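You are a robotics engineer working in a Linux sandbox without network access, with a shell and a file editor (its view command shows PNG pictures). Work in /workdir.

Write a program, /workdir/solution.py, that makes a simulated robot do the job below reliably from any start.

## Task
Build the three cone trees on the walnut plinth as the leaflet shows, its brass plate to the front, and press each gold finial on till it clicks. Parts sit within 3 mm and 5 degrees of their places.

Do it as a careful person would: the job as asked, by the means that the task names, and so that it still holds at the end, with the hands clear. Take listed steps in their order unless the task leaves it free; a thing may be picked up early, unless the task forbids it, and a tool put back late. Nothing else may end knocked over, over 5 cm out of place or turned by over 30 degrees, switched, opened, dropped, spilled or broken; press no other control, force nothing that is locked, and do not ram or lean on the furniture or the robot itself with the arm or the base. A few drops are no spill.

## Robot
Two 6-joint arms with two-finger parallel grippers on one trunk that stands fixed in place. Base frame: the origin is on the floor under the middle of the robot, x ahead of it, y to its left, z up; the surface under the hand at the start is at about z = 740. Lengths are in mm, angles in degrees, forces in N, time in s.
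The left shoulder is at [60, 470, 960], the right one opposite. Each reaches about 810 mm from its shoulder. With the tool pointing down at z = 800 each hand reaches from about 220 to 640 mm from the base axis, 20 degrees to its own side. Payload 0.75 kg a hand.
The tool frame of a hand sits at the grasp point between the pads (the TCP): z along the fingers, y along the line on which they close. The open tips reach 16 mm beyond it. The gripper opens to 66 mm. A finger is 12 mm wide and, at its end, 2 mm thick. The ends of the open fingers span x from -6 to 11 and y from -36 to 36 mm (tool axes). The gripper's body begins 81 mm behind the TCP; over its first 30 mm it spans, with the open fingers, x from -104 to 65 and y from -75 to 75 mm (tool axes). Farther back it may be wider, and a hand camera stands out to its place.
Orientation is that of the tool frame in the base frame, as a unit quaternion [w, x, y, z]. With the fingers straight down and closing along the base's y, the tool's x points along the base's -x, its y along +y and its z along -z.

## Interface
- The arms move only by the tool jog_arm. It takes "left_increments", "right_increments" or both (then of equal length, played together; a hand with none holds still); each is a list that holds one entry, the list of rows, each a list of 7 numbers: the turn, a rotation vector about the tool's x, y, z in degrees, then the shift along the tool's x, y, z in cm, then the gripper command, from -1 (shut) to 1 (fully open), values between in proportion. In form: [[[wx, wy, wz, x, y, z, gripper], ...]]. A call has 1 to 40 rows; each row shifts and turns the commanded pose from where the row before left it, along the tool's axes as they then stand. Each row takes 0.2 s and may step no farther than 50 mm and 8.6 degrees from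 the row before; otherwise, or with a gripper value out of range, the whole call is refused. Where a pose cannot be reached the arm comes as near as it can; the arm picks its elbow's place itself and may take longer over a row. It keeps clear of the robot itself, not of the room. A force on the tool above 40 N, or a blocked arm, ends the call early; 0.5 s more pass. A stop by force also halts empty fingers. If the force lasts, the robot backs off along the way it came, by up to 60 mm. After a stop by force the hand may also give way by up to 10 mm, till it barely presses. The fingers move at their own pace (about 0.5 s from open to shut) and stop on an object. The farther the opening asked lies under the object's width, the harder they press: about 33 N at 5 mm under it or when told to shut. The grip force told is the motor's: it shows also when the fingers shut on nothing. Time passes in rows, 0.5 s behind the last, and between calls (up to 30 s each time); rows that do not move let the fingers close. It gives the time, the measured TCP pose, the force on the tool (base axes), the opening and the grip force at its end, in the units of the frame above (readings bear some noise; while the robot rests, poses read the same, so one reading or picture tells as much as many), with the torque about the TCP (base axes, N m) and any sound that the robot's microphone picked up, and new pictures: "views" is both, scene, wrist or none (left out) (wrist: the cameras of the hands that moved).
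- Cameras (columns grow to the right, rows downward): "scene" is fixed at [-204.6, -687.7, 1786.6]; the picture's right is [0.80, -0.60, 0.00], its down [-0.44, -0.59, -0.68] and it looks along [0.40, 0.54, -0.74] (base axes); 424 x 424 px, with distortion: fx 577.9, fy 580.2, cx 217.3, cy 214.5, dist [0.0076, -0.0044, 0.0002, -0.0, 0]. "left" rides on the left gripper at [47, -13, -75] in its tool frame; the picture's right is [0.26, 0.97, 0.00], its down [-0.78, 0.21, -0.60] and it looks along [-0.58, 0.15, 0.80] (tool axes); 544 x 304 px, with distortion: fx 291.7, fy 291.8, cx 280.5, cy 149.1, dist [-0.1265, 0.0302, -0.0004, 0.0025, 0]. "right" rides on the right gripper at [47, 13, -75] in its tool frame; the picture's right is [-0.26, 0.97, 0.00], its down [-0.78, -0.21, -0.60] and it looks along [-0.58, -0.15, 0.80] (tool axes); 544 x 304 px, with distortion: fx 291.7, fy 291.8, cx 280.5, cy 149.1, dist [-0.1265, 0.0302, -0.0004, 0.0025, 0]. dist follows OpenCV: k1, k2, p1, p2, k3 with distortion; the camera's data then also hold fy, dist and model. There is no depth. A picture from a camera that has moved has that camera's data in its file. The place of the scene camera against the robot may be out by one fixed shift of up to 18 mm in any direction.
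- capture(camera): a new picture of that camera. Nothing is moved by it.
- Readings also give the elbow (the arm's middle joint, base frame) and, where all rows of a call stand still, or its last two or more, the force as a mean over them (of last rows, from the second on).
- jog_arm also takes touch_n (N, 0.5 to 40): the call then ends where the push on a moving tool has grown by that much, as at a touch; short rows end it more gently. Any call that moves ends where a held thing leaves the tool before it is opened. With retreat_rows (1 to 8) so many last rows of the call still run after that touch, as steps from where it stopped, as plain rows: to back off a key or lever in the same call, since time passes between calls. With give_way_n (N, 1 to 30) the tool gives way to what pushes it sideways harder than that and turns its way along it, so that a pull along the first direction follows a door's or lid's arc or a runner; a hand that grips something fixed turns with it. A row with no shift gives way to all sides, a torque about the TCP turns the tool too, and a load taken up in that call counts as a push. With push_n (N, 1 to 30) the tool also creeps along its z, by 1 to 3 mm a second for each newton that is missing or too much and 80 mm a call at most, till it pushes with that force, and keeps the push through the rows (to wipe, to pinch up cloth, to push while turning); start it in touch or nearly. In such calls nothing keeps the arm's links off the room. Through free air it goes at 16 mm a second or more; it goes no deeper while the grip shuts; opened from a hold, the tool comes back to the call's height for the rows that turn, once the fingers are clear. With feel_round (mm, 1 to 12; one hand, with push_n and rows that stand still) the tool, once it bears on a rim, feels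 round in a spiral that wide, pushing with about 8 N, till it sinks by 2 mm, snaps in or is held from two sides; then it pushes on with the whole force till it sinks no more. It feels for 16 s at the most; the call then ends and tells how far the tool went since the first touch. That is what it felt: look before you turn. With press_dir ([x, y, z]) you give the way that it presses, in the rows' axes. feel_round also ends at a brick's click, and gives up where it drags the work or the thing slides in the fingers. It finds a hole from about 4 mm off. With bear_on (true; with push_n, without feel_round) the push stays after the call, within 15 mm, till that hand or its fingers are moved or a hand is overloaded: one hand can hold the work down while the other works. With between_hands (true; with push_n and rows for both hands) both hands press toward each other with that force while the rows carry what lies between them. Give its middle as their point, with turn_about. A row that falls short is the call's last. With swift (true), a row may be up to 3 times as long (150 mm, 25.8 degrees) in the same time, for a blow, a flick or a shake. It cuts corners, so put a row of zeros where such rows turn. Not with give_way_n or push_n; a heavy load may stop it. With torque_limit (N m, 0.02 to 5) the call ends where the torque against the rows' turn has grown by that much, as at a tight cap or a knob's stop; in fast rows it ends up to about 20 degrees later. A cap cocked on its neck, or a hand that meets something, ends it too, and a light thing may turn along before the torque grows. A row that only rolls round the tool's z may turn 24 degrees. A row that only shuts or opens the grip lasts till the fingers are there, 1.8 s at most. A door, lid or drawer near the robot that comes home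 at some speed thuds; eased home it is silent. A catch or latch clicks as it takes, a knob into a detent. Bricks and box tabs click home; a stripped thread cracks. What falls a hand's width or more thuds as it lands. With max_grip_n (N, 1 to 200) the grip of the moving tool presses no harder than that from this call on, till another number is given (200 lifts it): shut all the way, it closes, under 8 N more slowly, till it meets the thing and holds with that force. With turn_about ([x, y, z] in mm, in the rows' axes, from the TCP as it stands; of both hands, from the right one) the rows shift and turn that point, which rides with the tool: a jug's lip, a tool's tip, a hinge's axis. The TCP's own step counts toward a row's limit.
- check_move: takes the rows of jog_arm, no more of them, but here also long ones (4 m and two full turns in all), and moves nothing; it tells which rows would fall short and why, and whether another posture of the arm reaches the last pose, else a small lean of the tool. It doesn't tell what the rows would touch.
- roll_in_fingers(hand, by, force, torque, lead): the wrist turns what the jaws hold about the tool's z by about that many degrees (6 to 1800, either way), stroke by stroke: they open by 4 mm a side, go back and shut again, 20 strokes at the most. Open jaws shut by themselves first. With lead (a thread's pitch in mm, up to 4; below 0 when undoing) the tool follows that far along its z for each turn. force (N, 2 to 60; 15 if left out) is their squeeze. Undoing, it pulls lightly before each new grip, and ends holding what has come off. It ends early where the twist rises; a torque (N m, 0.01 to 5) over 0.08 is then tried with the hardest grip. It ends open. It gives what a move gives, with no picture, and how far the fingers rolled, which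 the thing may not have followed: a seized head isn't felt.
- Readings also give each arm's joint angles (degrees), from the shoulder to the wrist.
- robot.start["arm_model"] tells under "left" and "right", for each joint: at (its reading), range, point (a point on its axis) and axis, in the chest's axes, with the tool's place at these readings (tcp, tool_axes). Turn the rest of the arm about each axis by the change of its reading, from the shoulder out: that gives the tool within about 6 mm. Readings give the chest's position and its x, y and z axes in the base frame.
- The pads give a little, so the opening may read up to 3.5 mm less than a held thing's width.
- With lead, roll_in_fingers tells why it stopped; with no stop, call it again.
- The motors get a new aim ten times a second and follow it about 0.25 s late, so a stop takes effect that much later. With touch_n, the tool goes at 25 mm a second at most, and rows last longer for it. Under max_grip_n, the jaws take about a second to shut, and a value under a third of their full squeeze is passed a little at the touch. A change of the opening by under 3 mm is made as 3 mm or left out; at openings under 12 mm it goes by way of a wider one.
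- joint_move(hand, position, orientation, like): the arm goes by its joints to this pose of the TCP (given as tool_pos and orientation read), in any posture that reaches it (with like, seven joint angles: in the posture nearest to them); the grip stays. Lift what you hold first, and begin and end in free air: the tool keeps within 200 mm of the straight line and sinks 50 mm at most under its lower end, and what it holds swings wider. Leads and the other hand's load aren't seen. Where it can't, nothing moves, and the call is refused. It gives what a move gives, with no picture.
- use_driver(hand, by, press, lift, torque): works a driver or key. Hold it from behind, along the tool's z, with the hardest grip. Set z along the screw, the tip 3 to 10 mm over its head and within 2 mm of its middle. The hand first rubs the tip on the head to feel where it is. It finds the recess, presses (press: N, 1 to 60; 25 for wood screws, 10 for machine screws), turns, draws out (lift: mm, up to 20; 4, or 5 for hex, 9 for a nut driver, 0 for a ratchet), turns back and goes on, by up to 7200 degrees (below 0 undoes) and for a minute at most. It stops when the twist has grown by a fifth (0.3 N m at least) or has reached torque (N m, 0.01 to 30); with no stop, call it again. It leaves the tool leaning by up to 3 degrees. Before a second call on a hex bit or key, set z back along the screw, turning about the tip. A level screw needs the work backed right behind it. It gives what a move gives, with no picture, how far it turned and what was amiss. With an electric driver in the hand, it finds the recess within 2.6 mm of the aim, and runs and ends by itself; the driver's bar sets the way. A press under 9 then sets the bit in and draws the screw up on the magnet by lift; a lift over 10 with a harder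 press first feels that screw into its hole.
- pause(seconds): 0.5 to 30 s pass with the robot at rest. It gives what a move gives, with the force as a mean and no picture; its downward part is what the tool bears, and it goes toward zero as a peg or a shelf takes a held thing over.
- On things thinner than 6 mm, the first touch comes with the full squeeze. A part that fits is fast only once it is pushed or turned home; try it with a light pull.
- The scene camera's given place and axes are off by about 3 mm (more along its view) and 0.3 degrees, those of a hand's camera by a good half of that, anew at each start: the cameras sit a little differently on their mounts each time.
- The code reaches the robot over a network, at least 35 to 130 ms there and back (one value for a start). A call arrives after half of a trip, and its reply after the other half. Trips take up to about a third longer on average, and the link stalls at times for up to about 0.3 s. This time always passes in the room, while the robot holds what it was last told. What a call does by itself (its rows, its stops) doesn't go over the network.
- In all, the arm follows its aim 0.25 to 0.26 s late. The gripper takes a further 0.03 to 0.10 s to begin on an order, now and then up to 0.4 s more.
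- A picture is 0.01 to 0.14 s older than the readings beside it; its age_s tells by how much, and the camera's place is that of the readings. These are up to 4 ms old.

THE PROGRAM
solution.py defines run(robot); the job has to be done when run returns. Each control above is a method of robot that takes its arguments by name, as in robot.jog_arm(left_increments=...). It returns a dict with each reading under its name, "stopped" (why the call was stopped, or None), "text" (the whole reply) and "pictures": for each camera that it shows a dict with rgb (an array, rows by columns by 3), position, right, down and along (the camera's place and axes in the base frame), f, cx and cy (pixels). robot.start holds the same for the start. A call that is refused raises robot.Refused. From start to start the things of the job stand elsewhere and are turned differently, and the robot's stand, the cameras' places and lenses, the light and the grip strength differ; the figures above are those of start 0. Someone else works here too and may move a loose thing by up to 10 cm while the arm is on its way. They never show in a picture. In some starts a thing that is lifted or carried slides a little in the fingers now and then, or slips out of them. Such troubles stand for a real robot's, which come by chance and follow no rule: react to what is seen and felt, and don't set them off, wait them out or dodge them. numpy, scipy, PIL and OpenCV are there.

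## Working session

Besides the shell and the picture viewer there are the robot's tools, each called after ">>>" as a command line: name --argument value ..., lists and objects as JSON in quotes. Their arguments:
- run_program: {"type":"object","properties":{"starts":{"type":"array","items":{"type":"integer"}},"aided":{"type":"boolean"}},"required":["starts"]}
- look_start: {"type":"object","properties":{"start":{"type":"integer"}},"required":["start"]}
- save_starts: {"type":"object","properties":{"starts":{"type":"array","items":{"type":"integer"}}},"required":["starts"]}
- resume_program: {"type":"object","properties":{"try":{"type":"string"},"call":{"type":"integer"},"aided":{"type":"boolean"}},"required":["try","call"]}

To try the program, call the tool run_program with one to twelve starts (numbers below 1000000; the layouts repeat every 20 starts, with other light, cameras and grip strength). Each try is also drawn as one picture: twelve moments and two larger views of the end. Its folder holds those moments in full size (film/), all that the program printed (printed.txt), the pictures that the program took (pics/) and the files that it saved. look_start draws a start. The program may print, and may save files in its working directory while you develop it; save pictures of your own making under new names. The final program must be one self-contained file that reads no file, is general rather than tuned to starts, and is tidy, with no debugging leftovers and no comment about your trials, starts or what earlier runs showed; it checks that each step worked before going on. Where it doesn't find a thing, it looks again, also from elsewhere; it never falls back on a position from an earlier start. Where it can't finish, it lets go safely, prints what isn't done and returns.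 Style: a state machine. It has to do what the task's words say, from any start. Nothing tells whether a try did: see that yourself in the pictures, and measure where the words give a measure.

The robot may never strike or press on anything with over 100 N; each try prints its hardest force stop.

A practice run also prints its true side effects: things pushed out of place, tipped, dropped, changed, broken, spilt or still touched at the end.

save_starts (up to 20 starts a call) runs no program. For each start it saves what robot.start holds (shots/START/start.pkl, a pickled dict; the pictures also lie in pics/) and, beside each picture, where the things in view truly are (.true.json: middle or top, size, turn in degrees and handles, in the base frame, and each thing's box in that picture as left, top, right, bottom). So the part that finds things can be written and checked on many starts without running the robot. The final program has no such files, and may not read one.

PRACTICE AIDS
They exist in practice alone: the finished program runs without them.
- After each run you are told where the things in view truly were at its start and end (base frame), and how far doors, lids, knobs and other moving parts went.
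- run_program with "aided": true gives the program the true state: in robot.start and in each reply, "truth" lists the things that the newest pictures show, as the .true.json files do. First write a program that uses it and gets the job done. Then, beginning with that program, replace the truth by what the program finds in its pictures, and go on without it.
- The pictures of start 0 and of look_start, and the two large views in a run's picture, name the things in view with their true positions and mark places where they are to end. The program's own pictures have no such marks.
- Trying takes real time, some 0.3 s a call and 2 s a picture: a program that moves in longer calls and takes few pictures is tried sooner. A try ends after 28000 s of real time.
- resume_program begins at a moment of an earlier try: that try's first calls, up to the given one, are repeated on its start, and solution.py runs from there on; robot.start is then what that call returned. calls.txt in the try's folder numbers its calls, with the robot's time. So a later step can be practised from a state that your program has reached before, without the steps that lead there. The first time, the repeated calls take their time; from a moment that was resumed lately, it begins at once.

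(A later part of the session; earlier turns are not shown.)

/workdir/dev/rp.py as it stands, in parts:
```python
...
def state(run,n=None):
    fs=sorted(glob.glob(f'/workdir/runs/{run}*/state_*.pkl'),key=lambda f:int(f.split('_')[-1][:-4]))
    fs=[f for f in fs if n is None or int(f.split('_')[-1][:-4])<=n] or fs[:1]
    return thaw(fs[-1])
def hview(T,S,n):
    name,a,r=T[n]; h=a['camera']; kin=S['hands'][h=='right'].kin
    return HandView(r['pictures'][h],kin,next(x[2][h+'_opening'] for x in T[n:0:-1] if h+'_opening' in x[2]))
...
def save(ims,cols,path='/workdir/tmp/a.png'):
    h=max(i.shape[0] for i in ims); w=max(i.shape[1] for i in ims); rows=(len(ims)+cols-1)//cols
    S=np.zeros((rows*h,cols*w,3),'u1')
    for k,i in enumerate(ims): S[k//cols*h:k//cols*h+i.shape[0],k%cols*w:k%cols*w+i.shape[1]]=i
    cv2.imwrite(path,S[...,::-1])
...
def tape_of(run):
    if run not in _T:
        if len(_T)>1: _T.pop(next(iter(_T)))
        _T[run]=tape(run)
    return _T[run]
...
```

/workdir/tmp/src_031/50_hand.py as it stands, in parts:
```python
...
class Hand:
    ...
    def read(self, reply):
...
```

```bash
cd /workdir && sed -n 260,500p src/70_job.py
```

```text
        return self.choose

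    def survey(self):
        """Looks the table over again."""
        scene, move, held = self.scene, self.move, self.hold and self.hold.load
        plan = Plan([view for _, view in self.tour(self.look)], *TABLE_AREA)
        scene.see_trees(plan)
        scene.take_stock(plan, held)
        if held:
            return self.carry
        lost = move and move.at_tree and scene.missing(move.part.kind.role)
        return self.inspect if lost and self.tours < MOST_TOURS else self.choose

    def choose(self):
        """Picks the next move of the leaflet's present step."""
        scene, kinds = self.scene, self.scene.wanted()
        self.move = None
        for tree, parts in enumerate(scene.trees):
            if len(parts) == len(LEAFLET) and tree not in scene.clicked and self.presses[tree] < MOST_PRESSES:
                self.presses[tree] += 1
                self.move = self.plan_press(tree)
                return self.press
        if not kinds:
            return self.review
        role = next(iter(kinds.values())).role
        if role == "cone" and len(kinds) == 3 and not self.tours:
            return self.survey  # The close fits may have shifted the plinth.
        parts = [part for part in scene.loose if part.kind.role == role]
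        if len(parts) < len(kinds) and self.tours < (2 if parts else MOST_TOURS):
            raise Trouble(f"a {role} was not found")
        if not parts:
            return self.finish
        self.move = self.plan_move(parts, kinds)
        in_the_way = scene.threaded_on(self.move.part) is not None
        return self.approach if self.move.tree is None or in_the_way else self.sight

    def sight(self):
        """Measures the top of the tree from two sides, with the hand that is going to work there."""
        scene, move, hand, tree = self.scene, self.move, self.move.hand, self.move.tree
        seat, top = scene.way_onto(tree)
        move.near = self.hover(hand, self.load_of(hand) or self.coming_load(move), seat, top)[1]
        marks = top + np.vstack([[0, 0, 0], 11 * RING[::8]] + [[0, 0, 7], [0, 0, -12], [0, 0, -22]] * bool(scene.trees[tree]))
        move.views = self.look_round(hand, marks, move.near, scene.trees[tree])
        scene.see_top(tree, move.views)
        return self.mate if self.hold else self.approach

    def approach(self):
        """Brings the hand before the part and measures it from there."""
        hand, part = self.move.hand, self.move.part
        self.come_before(self.move)
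        spread = (2, 2, 0.5, 0.5, 0.5, 0) if part.stands() else (2, 2, 0.5, 1, 1, 4)
        pose, support = fit_pose(part.kind.shape, part.pose, [hand.look()], spread, part.kind.grip)
        if support < LEAST_SUPPORT[part.kind.role]:
            raise Trouble(f"the {part.kind.name} is no longer where it was")
        part.pose = pose
        return self.grasp

    def grasp(self):
        """Takes the part and lifts it."""
        scene, part, hold = self.scene, self.move.part, self.close_on(self.move)
        scene.loose.remove(part)
        self.hold, foot, tree = hold, hold.pose().foot, scene.threaded_on(part)
        if tree is not None:
            hold.rise(max(scene.way_onto(tree)[1][2] + HOVER, foot[2] + 10))
        elif part.kind.role == "rod" and part.stands():
            hold.rise(foot[2] + LIFT)
        else:
            hold.move(foot + LIFT * UP, step=8.0)
        return self.carry

    def carry(self):
        """Sees how the part sits in the fingers."""
        self.hold.look()
        if not self.hold.firm():
            raise Trouble(f"the {self.hold.kind.name} has slipped")
        return self.leave if self.move.tree is None else self.mate if self.move.views else self.sight

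    def mate(self):
        """Threads the part onto its tree and lowers it."""
        scene, hold, hand, tree = self.scene, self.hold, self.hold.hand, self.move.tree
        role = hold.kind.role
        hold.rot, q = self.hover(hand, hold.load, *scene.way_onto(tree))
        self.go(hand, q)
        self.move.at_tree, hand.clicked = True, False
        view = hold.check()
        if role == "finial":
            scene.see_top(tree, self.move.views + [view])
        seat, entry = scene.way_onto(tree)
        end = seat.foot + LET_GO_OVER_SEAT.get(role, 0) * UP
        if role in LET_GO_OVER_SEAT:
            start = entry + 5 * UP
            hold.move(start)
        else:
            start = hold.enter(entry)
        if role in ("spool", "disc"):
            start = hold.enter(entry - TENON_LENGTH * UP)
        if role == "finial":
            hold.sink(start, start - 3 * UP, 2.5, 2)
        elif hold.set_down(start, end) > (12 if role == "rod" else 5):
            raise Trouble(f"the {hold.kind.name} did not go all the way down")
        if role in LET_GO_OVER_SEAT:
            hold.centre(end)
        return self.release

    def leave(self):
        """Puts the part down on the board, or a rod back into the rack."""
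        hold, rest = self.hold, self.move.rest
        slot = hold.kind.role == "rod" and rest.axis[2] > 0.7
        entry = rest.foot + 25 * slot * UP
        hold.rot, q = self.hover(hold.hand, hold.load, rest, entry)
        self.go(hold.hand, q)
        hold.check(rest.axis)
        hold.set_down(hold.enter(entry) if slot else entry + HOVER * UP, rest.foot)
        return self.release

    def release(self):
        """Lets the part go."""
        move = self.move
        self.let_go(move)
        if move.tree is not None:
            return self.inspect
        self.scene.loose.append(Part(move.part.kind, move.rest))
        return self.choose

    def inspect(self):
        """Looks whether the part sits on its tree as it should; in doubt also from other sides."""
        scene, move, hand, tree, kind = self.scene, self.move, self.move.hand, self.move.tree, self.move.part.kind
        loose = [part for part in scene.loose if part is not move.part]
        supposed = [Part(kind, pose) for pose in scene.places_on(tree, kind)]
        scene.loose, views = loose + supposed, [hand.look()]
        part = scene.see_placed(tree, kind, views)
        if not (part and scene.sits(tree, part, views)):
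            middle = (part or supposed[0]).pose.at(kind.grip)
            marks = middle + np.vstack([[0, 0, 0], kind.width / 2 * RING[::8], 35 * UP * (kind.role == "cone")])
            views += self.look_round(hand, marks, move.near, scene.trees[tree] + supposed)
            part = scene.see_placed(tree, kind, views)
        scene.loose = loose
        if part is None:
            raise Trouble(f"the {kind.name} is not on its tree")
        if not scene.sits(tree, part, views):
            scene.loose.append(part)
            self.troubles += 1
            return self.choose if self.troubles <= MOST_TROUBLES else self.finish
        scene.trees[tree].append(part)
        if kind.role == "finial" and hand.clicked:
            scene.clicked.add(tree)
        self.relays = self.tours = 0
        return self.choose

    def press(self):
        """Presses a finial home with the palm."""
        scene, move, hand, finial, rot = self.scene, self.move, self.move.hand, self.move.part, self.move.rot
        self.park(self.other(hand))
        move.near = hand.joints(rot, press_pose(finial, rot) - PRESS_STAND_OFF * rot[:, 2])
        self.go(hand, move.near)
        hand.set_opening(move.opening)
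        scene.loose.append(scene.trees[move.tree].pop())
        move.at_tree, hand.clicked = True, False
        finial.pose, support = fit_pose(FINIAL, finial.pose, [hand.look()], (2.5, 2.5, 1, 1, 1, 0), BALL)
        if support > LEAST_SUPPORT["finial"]:
            place = press_pose(finial, rot)
            for above in (10, 6, 3):
                hand.slide(rot, place + above * UP)
            hand.bear_down(rot, place, PALM)
            hand.slide(rot, hand.pose()[1] + 12 * UP, step=4.0)
            hand.slide(rot, place - PRESS_STAND_OFF * rot[:, 2], rest=1)
        return self.inspect

    def review(self):
        """Has the finished trees surveyed, and what stands off its hole straightened, till nothing does."""
        if not self.tours:
            return self.survey
        self.askew = self.scene.askew(NUDGE_FROM)
        return self.straighten if self.askew and self.nudges < MOST_NUDGES else self.finish

    def straighten(self):
        """Takes hold of a cone or finial on its tree and brings it right over the hole."""
        tree, part = self.askew.pop(0)
        self.nudges, self.tours = self.nudges + 1, 0
        self.move = self.plan_nudge(tree, part)
        self.come_before(self.move)
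        hold = self.close_on(self.move)
        hold.centre(self.scene.holes[tree] * [1, 1, 0] + (hold.pose().foot[2] + 1) * UP)
        self.let_go(self.move)
        return self.straighten if self.askew else self.review

    def back_off(self, hand):
        """Takes a hand straight out of where it works: up if it holds a part, else open and backward."""
        hand.send([], rest=3)
        if self.hold and not self.hold.firm():
            self.hold = None
        if self.hold is None:
            hand.set_opening(self.move.opening, rest=3)
        rot, pos = hand.pose()
        close = self.space(hand).room(hand.q[None])[0] < 12
        if close and self.hold:
            self.hold.rot, foot = rot, self.hold.pose().foot
            tree = self.scene.threaded_on(Part(self.hold.kind, self.hold.pose()))
            clear = BOARD_TOP + LIFT if tree is None else self.scene.way_onto(tree)[1][2] + HOVER
            self.hold.rise(max(clear, foot[2] + 5))
        elif close:
            hand.slide(rot, pos - STAND_OFF * rot[:, 2])
        rot, pos = hand.pose()
        shifts = np.array([up * UP - back * rot[:, 2] for up in (110, 70) for back in (0, 40, 80)])
        _, gap = self.space(hand).along(rot, pos + np.linspace(0.25, 1, 4)[:, None] * shifts[:, None])
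        if pos[2] < 900 and gap.max() > 8 and self.hold is None:
            hand.slide(rot, pos + shifts[np.argmax(gap > 8)], step=20.0)

    def recover(self):
        """Gets clear after a trouble, and then tries again, puts the part down or looks about."""
        move, last = self.move, self.troubles > MOST_TROUBLES
        if self.hold and move.at_tree and move.hand.clicked:
            return self.release
        if move:
            self.back_off(move.hand)
            move.failures, move.views = move.failures + 1, None
        if self.hold and (last or move.failures > 2):
            part, rod = move.part, self.hold.kind.role == "rod"
            if rod and part.stands() and self.scene.threaded_on(part) is None:
                move.rest = part.pose
            else:
                move.rest = self.resting_place(move.hand, self.hold.load, rod or not part.stands())
            move.tree, move.at_tree = None, False
            return self.carry
        if last:
            return self.finish
        if self.hold and move.failures == 1:
            return self.carry
        return self.survey if self.scene else self.calibrate

    def finish(self):
        for hand in self.hands:
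            self.park(hand)


def run(robot):
    Job(robot).run()
```

```bash
cd /workdir && sed -n 425,500p runs/031_start106/log.txt | cut -c1-260; ls runs/031_start106
```

```text
[797 t1016 c69] choose
   == right finial [ 401.5 -400.4  756.7] tilt 90 -> 2 None lean 45 q [ 29.1  45.5  93.4 -29.6  82.1 -21.6]
[797 t1016 c71] sight
      go left 2 [ -6.5 -25.3 113.6   7.1  93.6  -6.3] miss [ 1.8  2.3 -1.5]
      go right 1 [ 66.1  47.4  48.5 -10.8  48.8  15.8] miss [  3.2  -2.3 -15.4]
      go right 2 [ 56.5  36.5  63.1  11.   44.3 -16. ] miss [-1.2 -0.8  0.7]
   fit measured d [-1.   0.3  0.6] foot [411.7  99.7 811.3] tilt 0.1 sup 0.72 T[495.0, -380.0, 761.0] 0
   fit tenon_in d [ 0.5 -0.1  0.1] foot [412.4  99.6 913.6] tilt 0.1 sup 0.63 T[495.0, -380.0, 761.0] 0
[802 t1034 c71] approach
      go left 1 [ -4.3 -26.2 114.    5.1  93.5  -4.1] miss [-0.8  0.5 -0.3]
      go right 2 [ 32.7  45.2  82.  -26.3  93.3 -25. ] miss [ 2.7  5.8 -0.9]
   fit approach d [-0.2  0.3 -0. ] foot [ 401.2 -400.1  756.7] tilt 90.0 sup 0.75 T[495.0, -380.0, 761.0] 0
[806 t1041 c71] grasp
   grip [2.5 0.  9.3] lean 44.8 open 21.9 y off -1.1
[813 t1050 c72] carry
   held 814 [2.8 0.3 9.5] lean 44.6 side 0.1 sup 0.64 open 21.9 mid [ 402.9 -386.3  802.1] T[495.0, -380.0, 761.0] 0
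[814 t1050 c72] mate
      go right 2 [58.  37.8 64.6 -0.6 36.3  0.7] miss [ 1.3 -2.6 -7.5]
   held 816 [2.9 0.3 9.2] lean 44.6 side 0.0 sup 0.62 open 21.9 mid [413.6  96.5 950. ] T[495.0, -380.0, 761.0] 0
   fit measured d [ 0.2  0.1 -0. ] foot [412.   99.7 811.3] tilt 0.1 sup 0.63 T[495.0, -380.0, 761.0] 0
   fit tenon_in d [ 0.6 -0.1  0.1] foot [412.6  99.7 913.6] tilt 0.1 sup 0.59 T[495.0, -380.0, 761.0] 0
      sink 821 True 802:(-2.2 -0.6 0.3) 933:(-0.0 0.2 -5.2) 930:(-1.2 0.1 -3.9) 927:(-0.7 -0.1 -1.2) 924:(2.0 0.5 -1.9) 921:(0.7 0.9 -1.0)
      sink 822 True 918:(-0.3 0.7 0.2)
[822 t1060 c72] release
[825 t1064 c72] inspect
   fit see_placed d [1.1 0.3 1.5] foot [412.9 100.6 914.6] tilt 0.4 sup 0.74 T[495.0, -380.0, 761.0] 0
   book 2 finial True 1
   book 2 finial True 1
[826 t1064 c72] choose
   == left press finial [412.9 100.6 914.6] tilt 0 -> 2 None lean 0 q [ 45.1  33.6  64.1   5.2  83.4 -32.7]
[826 t1064 c72] press
      go right 1 [ -4.4 -27.1 114.9  -0.3  94.1  -0.4] miss [-0.1 -1.7 -1.5]
      go left 2 [ 45.5  34.5  61.8   4.4  85.9 -32.3] miss [ -0.8   1.  -10.6]
   fit press d [ 0.4 -0.7  0.2] foot [413.2  99.9 914.9] tilt 0.3 sup 0.69 T[495.0, -380.0, 761.0] 0
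      push 2.0 z 938.1 [-0.7 -0.3 -4.5] [ 1.2 -1.2  4.6] 65.9
      push 4.0 z 935.4 [-0.7 -0.4 -2.7] [ 4.  -2.5 10.3] 65.9
      push 6.0 z 935.3 [-1.3 -0.4 -0. ] [ 2.  -1.6 11. ] 65.9
      !! 837 None ['heard: thud, thud']
      push 8.0 z 935.5 [-1.5 -0.2  0.1] [ 1.6 -0.8 14.8] 65.9
      !! 838 stopped in row 1 (left hand): the force on the tool passed its limit at 172 N (the readings are from after the stop); the commanded pose is now the measured one ['heard: thud']
   TROUBLE 838 the left arm stopped early: stopped in row 1 (left hand): the force on the tool passed its limit at 172 N (the readings are from after the stop); the commanded pose is now the measured one
[838 t1083 c72] recover
[841 t1087 c72] survey
      go left 2 [ -5.9 -27.2 114.6   6.7  93.5  -5.6] miss [-4.9  0.8  0.5]
      go right 1 [ -2.1 -26.1 114.4  -2.2  94.2   1.5] miss [ 3.3  0.4 -2.7]
      go left 1 [ -0.4 -27.  120.8   3.6  97.5 -10.6] miss [ 0.3  1.1 -0.1]
      go left 1 [ 23.7   3.5  86.6  13.7 110.   25.7] miss [ 1.2  1.  -0.5]
      go left 1 [ 31.4  34.1  49.2  15.2  95.9 102.2] miss [ 0.7 -1.2 -6.7]
      go left 1 [60.6  8.2 84.1 10.6 96.4 41.1] miss [-0.4 -2.  -0.8]
      go left 1 [54.5  6.6 79.6  5.3 94.8 -5.3] miss [0.3 2.7 1.4]
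      go left 1 [ 45.8   6.8  80.8   3.  103.4 -14.4] miss [-0.2 -0.6 -3.1]
      go left 1 [ 53.6  11.7  79.   -0.7  98.1 -36.6] miss [ 1.8 -1.   0.8]
      go left 1 [ 61.6  28.4  62.4 -29.7 111.2 -64.3] miss [-1.8 -0.2 -2.2]
      go left 1 [ 36.2  32.7  45.9   5.6 102.6 -83.6] miss [ 0.5  0.3 -0.4]
      go left 1 [ -6.2  10.7  75.1   6.   96.  -96. ] miss [-0.9  1.8 -1.5]
      go left 1 [  7.1 -26.5 125.1 -14.9  78.6 -98.6] miss [-2.3  1.2  4.5]
      go left 1 [ -4.1 -25.5 114.    5.4  93.   -4. ] miss [ 2.2 -1.1 -3.3]
      go right 1 [  1.9 -28.5 121.5  -3.4  98.4  -4.5] miss [-0.1  0.3  1.6]
      go right 1 [ 25.8   2.8  88.3   6.5 110.   31.1] miss [-0.3 -0.3 -3.4]
      go right 1 [ 32.8  34.1  49.3   7.7  97.3 107.4] miss [ 2.6 -0.1 -5. ]
      go right 1 [62.6  7.7 84.9  3.6 96.5 47. ] miss [-1.4  2.8  1.6]
      go right 1 [56.7  7.1 80.1 -1.9 95.4 -0. ] miss [-0.1  0.4 -0.5]
      go right 1 [ 47.6   6.1  81.7  -4.  104.5  -9. ] miss [-1.6 -1.4  0.1]
      go right 1 [ 55.3  11.8  80.3  -7.8  98.5 -31. ] miss [ 2.2 -0.  -2.4]
      go right 1 [ 63.5  28.6  62.9 -37.1 112.2 -59.2] miss [-1.4  1.4 -1.3]
      go right 1 [ 37.6  32.   47.8  -1.4 102.8 -78.7] miss [ 1.1 -1.7 -0.9]
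      go right 1 [ -4.6   9.7  76.   -1.1  96.5 -90.9] miss [-0.  -0.9 -0. ]
      go right 1 [  9.6 -27.3 126.8 -22.2  79.1 -92.4] miss [-2.8  1.1 -0.5]
      go right 1 [ -2.8 -26.4 114.2  -2.1  94.7   1. ] miss [ 1.2 -1.9 -0.3]
   fit find_plinth d [-0.6  0.7  0.3] foot [ 412.4 -166.9  774.3] tilt 90.0 sup 0.59 T[495.0, -380.0, 761.0] 0
   stock 3 [('finia', 325, -375, 746, 0), ('finia', 286, 130, 757, 90), ('finia', 505, -374, 746, 0)] holes [ 413.4 -112.3  774.3  415.4   -7.3  774.3  417.4   97.6  774.3]
[889 t1165 c82] choose
   == right finial [ 505.  -373.8  746.2] tilt 0 -> 1 None lean 18 q [  7.1  31.4 107.8  22.   31.3 -56.9]
[889 t1165 c84] sight
      go right 1 [ 49.4  33.6  66.3  -0.5  79.7 -26.2] miss [ -0.3   0.1 -10.2]
      go right 2 [57.3 35.3 57.  -3.2 71.4  6.9] miss [ 2.  -3.1 -0. ]
calls.txt
film
film.png
fits.pkl
log.txt
pics
printed.txt
solution.py
state_105.pkl
state_1140.pkl
state_138.pkl
state_174.pkl
state_224.pkl
state_281.pkl
state_330.pkl
state_380.pkl
state_450.pkl
state_48.pkl
state_521.pkl
state_568.pkl
state_611.pkl
state_646.pkl
state_694.pkl
state_729.pkl
state_762.pkl
state_797.pkl
state_826.pkl
state_889.pkl
state_917.pkl
state_935.pkl
state_963.pkl
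tape0000.pkl
tape0334.pkl
tape0704.pkl
tape0993.pkl
tape1134.pkl
```

```bash
cd /workdir && cat dev/rp.py; sed -n 826,845p runs/031_start106/calls.txt | cut -c1-300; ls runs/031_start106/film
```

```text
exec(open('/workdir/dev/lib.py').read())
import io
def thaw(path):
    class U(pickle.Unpickler):
        def persistent_load(s, p):
            return {'robot': lambda: None, 'kind': lambda: LEAFLET[p[1]][p[2]], 'cls': lambda: globals()[p[1]], 'none': lambda: None}[p[0]]()
    return U(open(path,'rb')).load()
def state(run,n=None):
    fs=sorted(glob.glob(f'/workdir/runs/{run}*/state_*.pkl'),key=lambda f:int(f.split('_')[-1][:-4]))
    fs=[f for f in fs if n is None or int(f.split('_')[-1][:-4])<=n] or fs[:1]
    return thaw(fs[-1])
def hview(T,S,n):
    name,a,r=T[n]; h=a['camera']; kin=S['hands'][h=='right'].kin
    return HandView(r['pictures'][h],kin,next(x[2][h+'_opening'] for x in T[n:0:-1] if h+'_opening' in x[2]))
def kind_of(name): return next(k for st in LEAFLET for k in st if k.name.startswith(name))
def overlay(V,shape,pose,half=None,out=460,edges=True):
    pts=visible_edges(V,shape,pose,5)[0] if edges else []
    return crop(V,pose.at(shape.height/2),half or max(shape.radius,shape.height/2)*1.3,pts,out)
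def save(ims,cols,path='/workdir/tmp/a.png'):
    h=max(i.shape[0] for i in ims); w=max(i.shape[1] for i in ims); rows=(len(ims)+cols-1)//cols
    S=np.zeros((rows*h,cols*w,3),'u1')
    for k,i in enumerate(ims): S[k//cols*h:k//cols*h+i.shape[0],k%cols*w:k%cols*w+i.shape[1]]=i
    cv2.imwrite(path,S[...,::-1])
_T={}
def tape_of(run):
    if run not in _T:
        if len(_T)>1: _T.pop(next(iter(_T)))
        _T[run]=tape(run)
    return _T[run]
def fits(run):
    f=open(glob.glob(f'/workdir/runs/{run}*/fits.pkl')[0],'rb'); out=[]
    try:
        while 1: out.append(dict(pickle.load(f),run=run))
    except EOFError: pass
    return out
def fviews(F):
    T=tape_of(F['run']); out=[]
    for n,rot,eye,screens,tool in F['views']:
        name,a,r=T[n]; V=View(r['pictures'][a['camera']]); V.rot,V.eye,V.tool=rot,eye,tool
        V.screens=[(a,b,[Solid(x) for x in c]) for a,b,c in screens]; out.append(V)
    return out
def shape_of(name): return globals()[name] if name.isupper() else kind_of(name).shape
def samples(key):
    F=pickle.load(open(f'/workdir/tmp/s_{key}.pkl','rb'))
    for f in F:
        f['V']=[]
        for (n,rot,eye,screens,tool),pic in zip(f['views'],f['pics']):
            V=View(pic); V.rot,V.eye,V.tool=rot,eye,tool; V.screens=[(a,b,[Solid(x) for x in c]) for a,b,c in screens]; f['V'].append(V)
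    return F
def surveys(run):
    """(views, truths) of each tour of a run"""
    T=tape_of(run); S=state(run); L=[l.split() for l in open(glob.glob(f'/workdir/runs/{run}*/log.txt')[0]) if l.startswith('[')]; out=[]
    for a,b in zip(L,L[1:]):
        if a[-1] in('calibrate','survey','review'):
            ns=[n for n in range(int(a[0][1:])+1,int(b[0][1:])+1) if T[n][0]=='capture']
            if len(ns)>10: out.append(([hview(T,S,n) for n in ns],truths([(0,T[n][2]) for n in ns if 'truth' in T[n][2]]),ns[0]))
    return out
826 1064.4 s capture
827 1069.8 s jog_arm
828 1074.0 s jog_arm
829 1075.0 s jog_arm
830 1075.1 s capture
831 1076.9 s jog_arm
832 1077.8 s jog_arm
833 1078.5 s jog_arm
834 1079.5 s jog_arm
835 1080.3 s jog_arm
836 1081.0 s jog_arm
837 1081.8 s jog_arm
838 1083.0 s jog_arm
839 1084.2 s jog_arm
840 1085.3 s jog_arm
841 1087.1 s jog_arm
842 1091.9 s jog_arm
843 1092.9 s jog_arm
844 1094.8 s jog_arm
845 1094.8 s capture
00_0s.png
01_44s.png
02_112s.png
03_161s.png
04_258s.png
05_359s.png
06_551s.png
07_771s.png
08_952s.png
09_1112s.png
10_1378s.png
11_1563s.png
```

View /workdir/runs/031_start106/film.png

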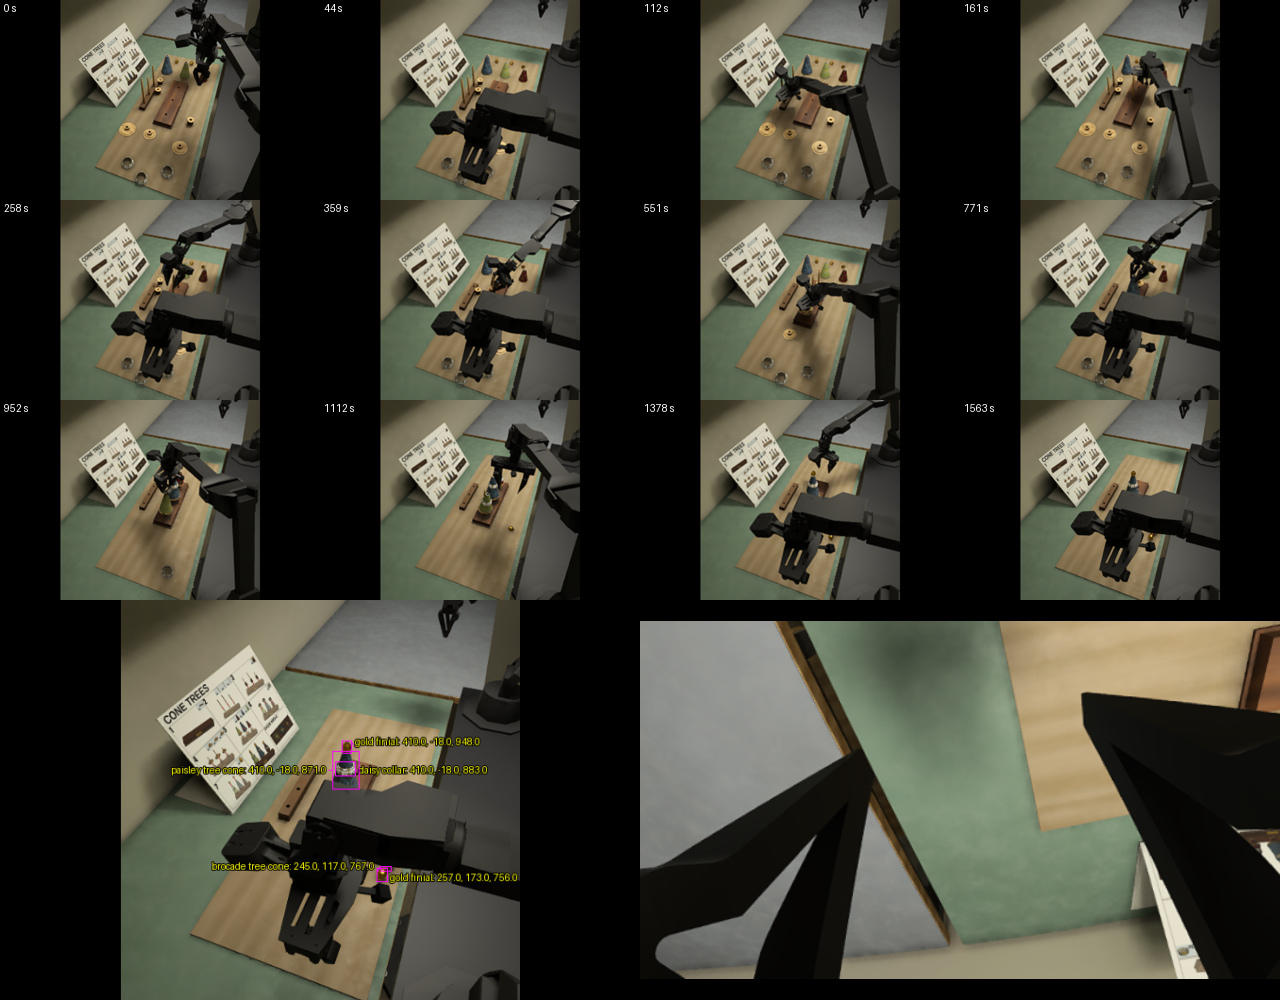

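```bash
cd /workdir && cat > dev/t60.py <<'EOF'
exec(open('/workdir/dev/rp.py').read())
np.set_printoptions(precision=2,suppress=True,linewidth=200)
T=tape_of('031_start106')
for n in range(830,843):
    name,a,r=T[n]
    print(n,name,{k:(np.array(v) if 'incr' in k else v) for k,v in a.items()})
    if name!='capture':
        print('   ',r['t'],r['left_tool_pos'],r['left_force'],r['left_torque'],r['left_joint angles'],r['stopped'],[l for l in r['text'].splitlines() if 'heard' in l])
S=state('031_start106',830)
V=hview(T,S,830)
save([T[830][2]['pictures']['left']['rgb'],T[826][2]['pictures']['right']['rgb']],2)
print(T[830][2].get('truth'))
EOF
python3 dev/t60.py; cat runs/031_start106/printed.txt | tail -20
```

```text
830 capture {'camera': 'left'}
831 jog_arm {'left_increments': array([[[ 0.17,  0.03, -0.62,  0.28,  0.31,  1.48,  1.  ],
        [-0.02, -0.22, -0.14, -0.02,  0.11,  1.07,  1.  ],
        [-0.02, -0.22, -0.17, -0.01,  0.11,  1.07,  1.  ],
        [-0.03, -0.22, -0.17, -0.01,  0.11,  1.07,  1.  ],
        [-0.03, -0.22, -0.16, -0.01,  0.11,  1.07,  1.  ],
        [-0.03, -0.21, -0.16, -0.  ,  0.11,  1.07,  1.  ]]]), 'views': 'none'}
    1076.9 [409.1, 95.2, 878.9] [1.8, -1.9, 4.0] [0.19, 0.12, -0.02] [45.0, 37.1, 0.0, 69.5, 5.3, 74.6, -32.9] None []
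832 jog_arm {'left_increments': array([[[-0.3 ,  0.12,  0.21, -0.19, -0.29,  0.54,  1.  ]]]), 'views': 'none'}
    1077.8 [408.5, 93.3, 873.0] [0.8, -0.7, 3.1] [0.1, 0.22, 0.0] [45.3, 37.6, 0.0, 69.7, 5.2, 73.9, -32.7] None []
833 jog_arm {'left_increments': array([[[-0.33, -0.9 ,  0.02, -0.14, -0.04, -0.56,  1.  ]]]), 'views': 'none'}
    1078.5 [409.2, 92.1, 871.8] [4.0, -3.1, 2.9] [0.17, 0.11, -0.04] [45.3, 37.7, 0.0, 69.8, 5.2, 73.3, -32.7] None []
834 jog_arm {'left_increments': array([[[ 0.43,  0.6 ,  0.07,  0.15, -0.07,  0.56,  1.  ],
        [ 0.43,  0.6 ,  0.07,  0.15, -0.07,  0.56,  1.  ]]]), 'views': 'none'}
    1079.5 [406.9, 93.2, 867.3] [1.2, -1.2, 4.6] [0.13, 0.22, -0.03] [45.4, 37.8, 0.0, 70.5, 5.3, 72.9, -32.7] None []
835 jog_arm {'left_increments': array([[[ 0.19,  0.29, -0.09,  0.1 , -0.  ,  0.72,  1.  ]]]), 'views': 'none'}
    1080.3 [407.0, 93.0, 864.6] [4.0, -2.5, 10.3] [0.16, 0.11, -0.07] [45.4, 37.9, 0.0, 70.9, 5.3, 72.3, -32.7] None []
836 jog_arm {'left_increments': array([[[ 0.19,  0.29, -0.07,  0.1 , -0.02,  0.53,  1.  ]]]), 'views': 'none'}
    1081.0 [406.6, 92.7, 864.6] [2.0, -1.6, 11.0] [0.2, 0.0, -0.09] [45.4, 37.8, 0.0, 71.1, 5.4, 72.0, -32.7] None []
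837 jog_arm {'left_increments': array([[[ 0.2 ,  0.28, -0.03,  0.09, -0.04,  0.27,  1.  ]]]), 'views': 'none'}
    1081.8 [406.3, 93.1, 864.7] [1.6, -0.8, 14.8] [0.14, 0.0, -0.04] [45.4, 37.7, 0.0, 71.3, 5.4, 72.0, -32.7] None ['heard: thud, thud']
838 jog_arm {'left_increments': array([[[ 0.2 ,  0.28, -0.03,  0.09, -0.05,  0.25,  1.  ]]]), 'views': 'none'}
    1083.0 [405.3, 93.9, 858.0] [3.7, -5.4, -1.5] [0.15, 0.11, -0.03] [45.5, 38.4, 0.0, 71.4, 5.1, 71.7, -32.6] stopped in row 1 (left hand): the force on the tool passed its limit at 172 N (the readings are from after the stop); the commanded pose is now the measured one ['heard: thud']
839 jog_arm {'left_increments': array([[[0., 0., 0., 0., 0., 0., 1.],
        [0., 0., 0., 0., 0., 0., 1.],
        [0., 0., 0., 0., 0., 0., 1.]]]), 'views': 'none'}
    1084.2 [405.6, 93.9, 858.2] [5.5, -4.9, -0.5] [0.14, 0.05, -0.04] [45.5, 38.4, 0.0, 71.4, 5.2, 71.7, -32.6] None []
840 jog_arm {'left_increments': array([[[0., 0., 0., 0., 0., 0., 1.],
        [0., 0., 0., 0., 0., 0., 1.],
        [0., 0., 0., 0., 0., 0., 1.]]]), 'views': 'none'}
    1085.3 [405.6, 93.9, 858.2] [4.6, -4.5, -2.5] [0.12, 0.1, -0.02] [45.5, 38.4, 0.0, 71.4, 5.2, 71.7, -32.6] None []
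841 jog_arm {'left_increments': array([[[-0.61, -1.26,  0.08, -0.25,  0.12, -2.41,  1.  ],
        [ 0.04, -0.02,  0.13, -0.03, -0.1 , -1.08,  1.  ],
        [ 0.03, -0.01,  0.13, -0.03, -0.1 , -1.08,  1.  ],
        [ 0.03, -0.01,  0.14, -0.03, -0.1 , -1.08,  1.  ],
        [ 0.03, -0.01,  0.14, -0.03, -0.1 , -1.08,  1.  ],
        [ 0.03, -0.01,  0.15, -0.03, -0.1 , -1.08,  1.  ]]]), 'views': 'none'}
    1087.1 [407.0, 94.2, 926.2] [0.4, -0.1, -5.3] [-0.09, -0.19, 0.02] [45.2, 34.6, 0.0, 64.7, 5.4, 82.0, -32.7] None []
842 jog_arm {'left_increments': array([[[ 0.79,  0.65, -2.89,  0.95, -0.07, -0.38,  1.  ],
        [ 0.23,  0.21, -3.6 ,  0.92,  0.02, -1.06,  1.  ],
        [ 0.32,  0.32, -5.35,  1.4 ,  0.06, -1.53,  1.  ],
        [ 0.35,  0.41, -6.32,  1.71,  0.14, -1.72,  1.  ],
        [ 0.33,  0.44, -6.32,  1.77,  0.24, -1.63,  1.  ],
        [ 0.29,  0.46, -6.32,  1.81,  0.35, -1.53,  1.  ],
        [ 0.26,  0.48, -6.32,  1.84,  0.47, -1.43,  1.  ],
        [ 0.22,  0.5 , -6.32,  1.86,  0.6 , -1.32,  1.  ],
        [ 0.18,  0.52, -6.32,  1.86,  0.74, -1.21,  1.  ],
        [ 0.14,  0.54, -6.32,  1.84,  0.88, -1.1 ,  1.  ],
        [ 0.26, -1.41, -2.27,  0.87,  2.86, -0.63,  1.  ],
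        [ 0.4 , -1.  , -2.39,  1.17,  2.88, -0.5 ,  1.  ],
        [ 0.33, -1.04, -2.49,  1.35,  2.82, -0.38,  1.  ],
        [ 0.25, -1.09, -2.59,  1.53,  2.74, -0.25,  1.  ],
        [ 0.16, -1.14, -2.71,  1.71,  2.64, -0.1 ,  1.  ],
        [ 0.06, -1.18, -2.84,  1.89,  2.52,  0.07,  1.  ],
        [-0.04, -1.03, -2.51,  1.73,  2.02,  0.2 ,  1.  ],
        [-0.08, -0.71, -1.75,  1.23,  1.3 ,  0.21,  1.  ],
        [-0.08, -0.48, -1.21,  0.85,  0.85,  0.18,  1.  ],
        [ 0.  ,  0.  ,  0.  ,  0.  ,  0.  ,  0.  ,  1.  ]]]), 'views': 'none'}
    1091.9 [273.4, 468.7, 1069.4] [6.9, 0.2, 4.1] [-0.09, 0.2, -0.02] [-5.9, -27.2, 0.0, 114.6, 6.7, 93.6, -5.6] None []
[{'name': 'medium rod', 'centre': [406.0, 94.0, 838.0], 'size': [10.0, 10.0, 172.0], 'yaw': -64.0, 'tilt': 0, 'foot_top_z': [752.0, 924.0]}, {'name': 'wooden spool', 'centre': [405.0, -10.0, 791.0], 'size': [34.0, 34.0, 34.0], 'yaw': -158.0, 'tilt': 0, 'foot_top_z': [774.0, 808.0]}, {'name': 'medium disc', 'centre': [406.0, 94.0, 818.0], 'size': [69.0, 69.0, 20.0], 'yaw': -145.0, 'tilt': 0, 'foot_top_z': [808.0, 828.0]}, {'name': 'striped tree cone', 'centre': [406.0, 94.0, 861.0], 'size': [65.0, 65.0, 100.0], 'yaw': -137.0, 'tilt': 0, 'foot_top_z': [811.0, 911.0]}, {'name': 'daisy collar', 'centre': [405.0, -12.0, 883.0], 'size': [53.0, 53.0, 20.0], 'yaw': 13.0, 'tilt': 0, 'foot_top_z': [873.0, 893.0]}, {'name': 'long rod', 'centre': [406.0, -11.0, 848.0], 'size': [10.0, 10.0, 192.0], 'yaw': -79.0, 'tilt': 0, 'foot_top_z': [752.0, 944.0]}, {'name': 'wooden spool', 'centre': [406.0, 94.0, 791.0], 'size': [34.0, 34.0, 34.0], 'yaw': -47.0, 'tilt': 0, 'foot_top_z': [774.0, 808.0]}, {'name': 'large disc', 'centre': [406.0, -11.0, 818.0], 'size': [79.0, 79.0, 20.0], 'yaw': 152.0, 'tilt': 0, 'foot_top_z': [808.0, 828.0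]}, {'name': 'paisley tree cone', 'centre': [405.0, -12.0, 871.0], 'size': [75.0, 75.0, 120.0], 'yaw': -20.0, 'tilt': 0, 'foot_top_z': [811.0, 931.0]}, {'name': 'daisy collar', 'centre': [406.0, 94.0, 863.0], 'size': [53.0, 53.0, 20.0], 'yaw': -20.0, 'tilt': 0, 'foot_top_z': [853.0, 873.0]}, {'name': 'short rod', 'centre': [405.0, -115.0, 828.0], 'size': [10.0, 10.0, 152.0], 'yaw': -79.0, 'tilt': 0, 'foot_top_z': [752.0, 903.0]}, {'name': 'wooden spool', 'centre': [405.0, -116.0, 791.0], 'size': [34.0, 34.0, 34.0], 'yaw': 100.0, 'tilt': 0, 'foot_top_z': [774.0, 808.0]}, {'name': 'small disc', 'centre': [405.0, -115.0, 818.0], 'size': [59.0, 59.0, 20.0], 'yaw': -10.0, 'tilt': 0, 'foot_top_z': [808.0, 828.0]}, {'name': 'brocade tree cone', 'centre': [405.0, -115.0, 851.0], 'size': [55.0, 55.0, 80.0], 'yaw': 9.0, 'tilt': 0, 'foot_top_z': [811.0, 891.0]}, {'name': 'daisy collar', 'centre': [405.0, -115.0, 843.0], 'size': [53.0, 53.0, 20.0], 'yaw': 156.0, 'tilt': 0, 'foot_top_z': [833.0, 853.0]}, {'name': 'gold finial', 'centre': [495.0, -380.0, 761.0], 'size': [23.0, 22.0, 30.0], 'yaw': -90.0, 'tilt': 0, 'foot_top_z': [746.0, 776.0]}]
trouble: the left arm stopped early: stopped in row 1 (left hand): the force on the tool passed its limit at 172 N (the readings are from after the stop); the commanded pose is now the measured one
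trouble: the finial is not on its tree
trouble: the finial is not on its tree
trouble: the finial is not on its tree
not done: the right tree lacks finial
not done: the left tree lacks finial
built [5, 6, 5] calls 1140 cpu 128 MB 330
```

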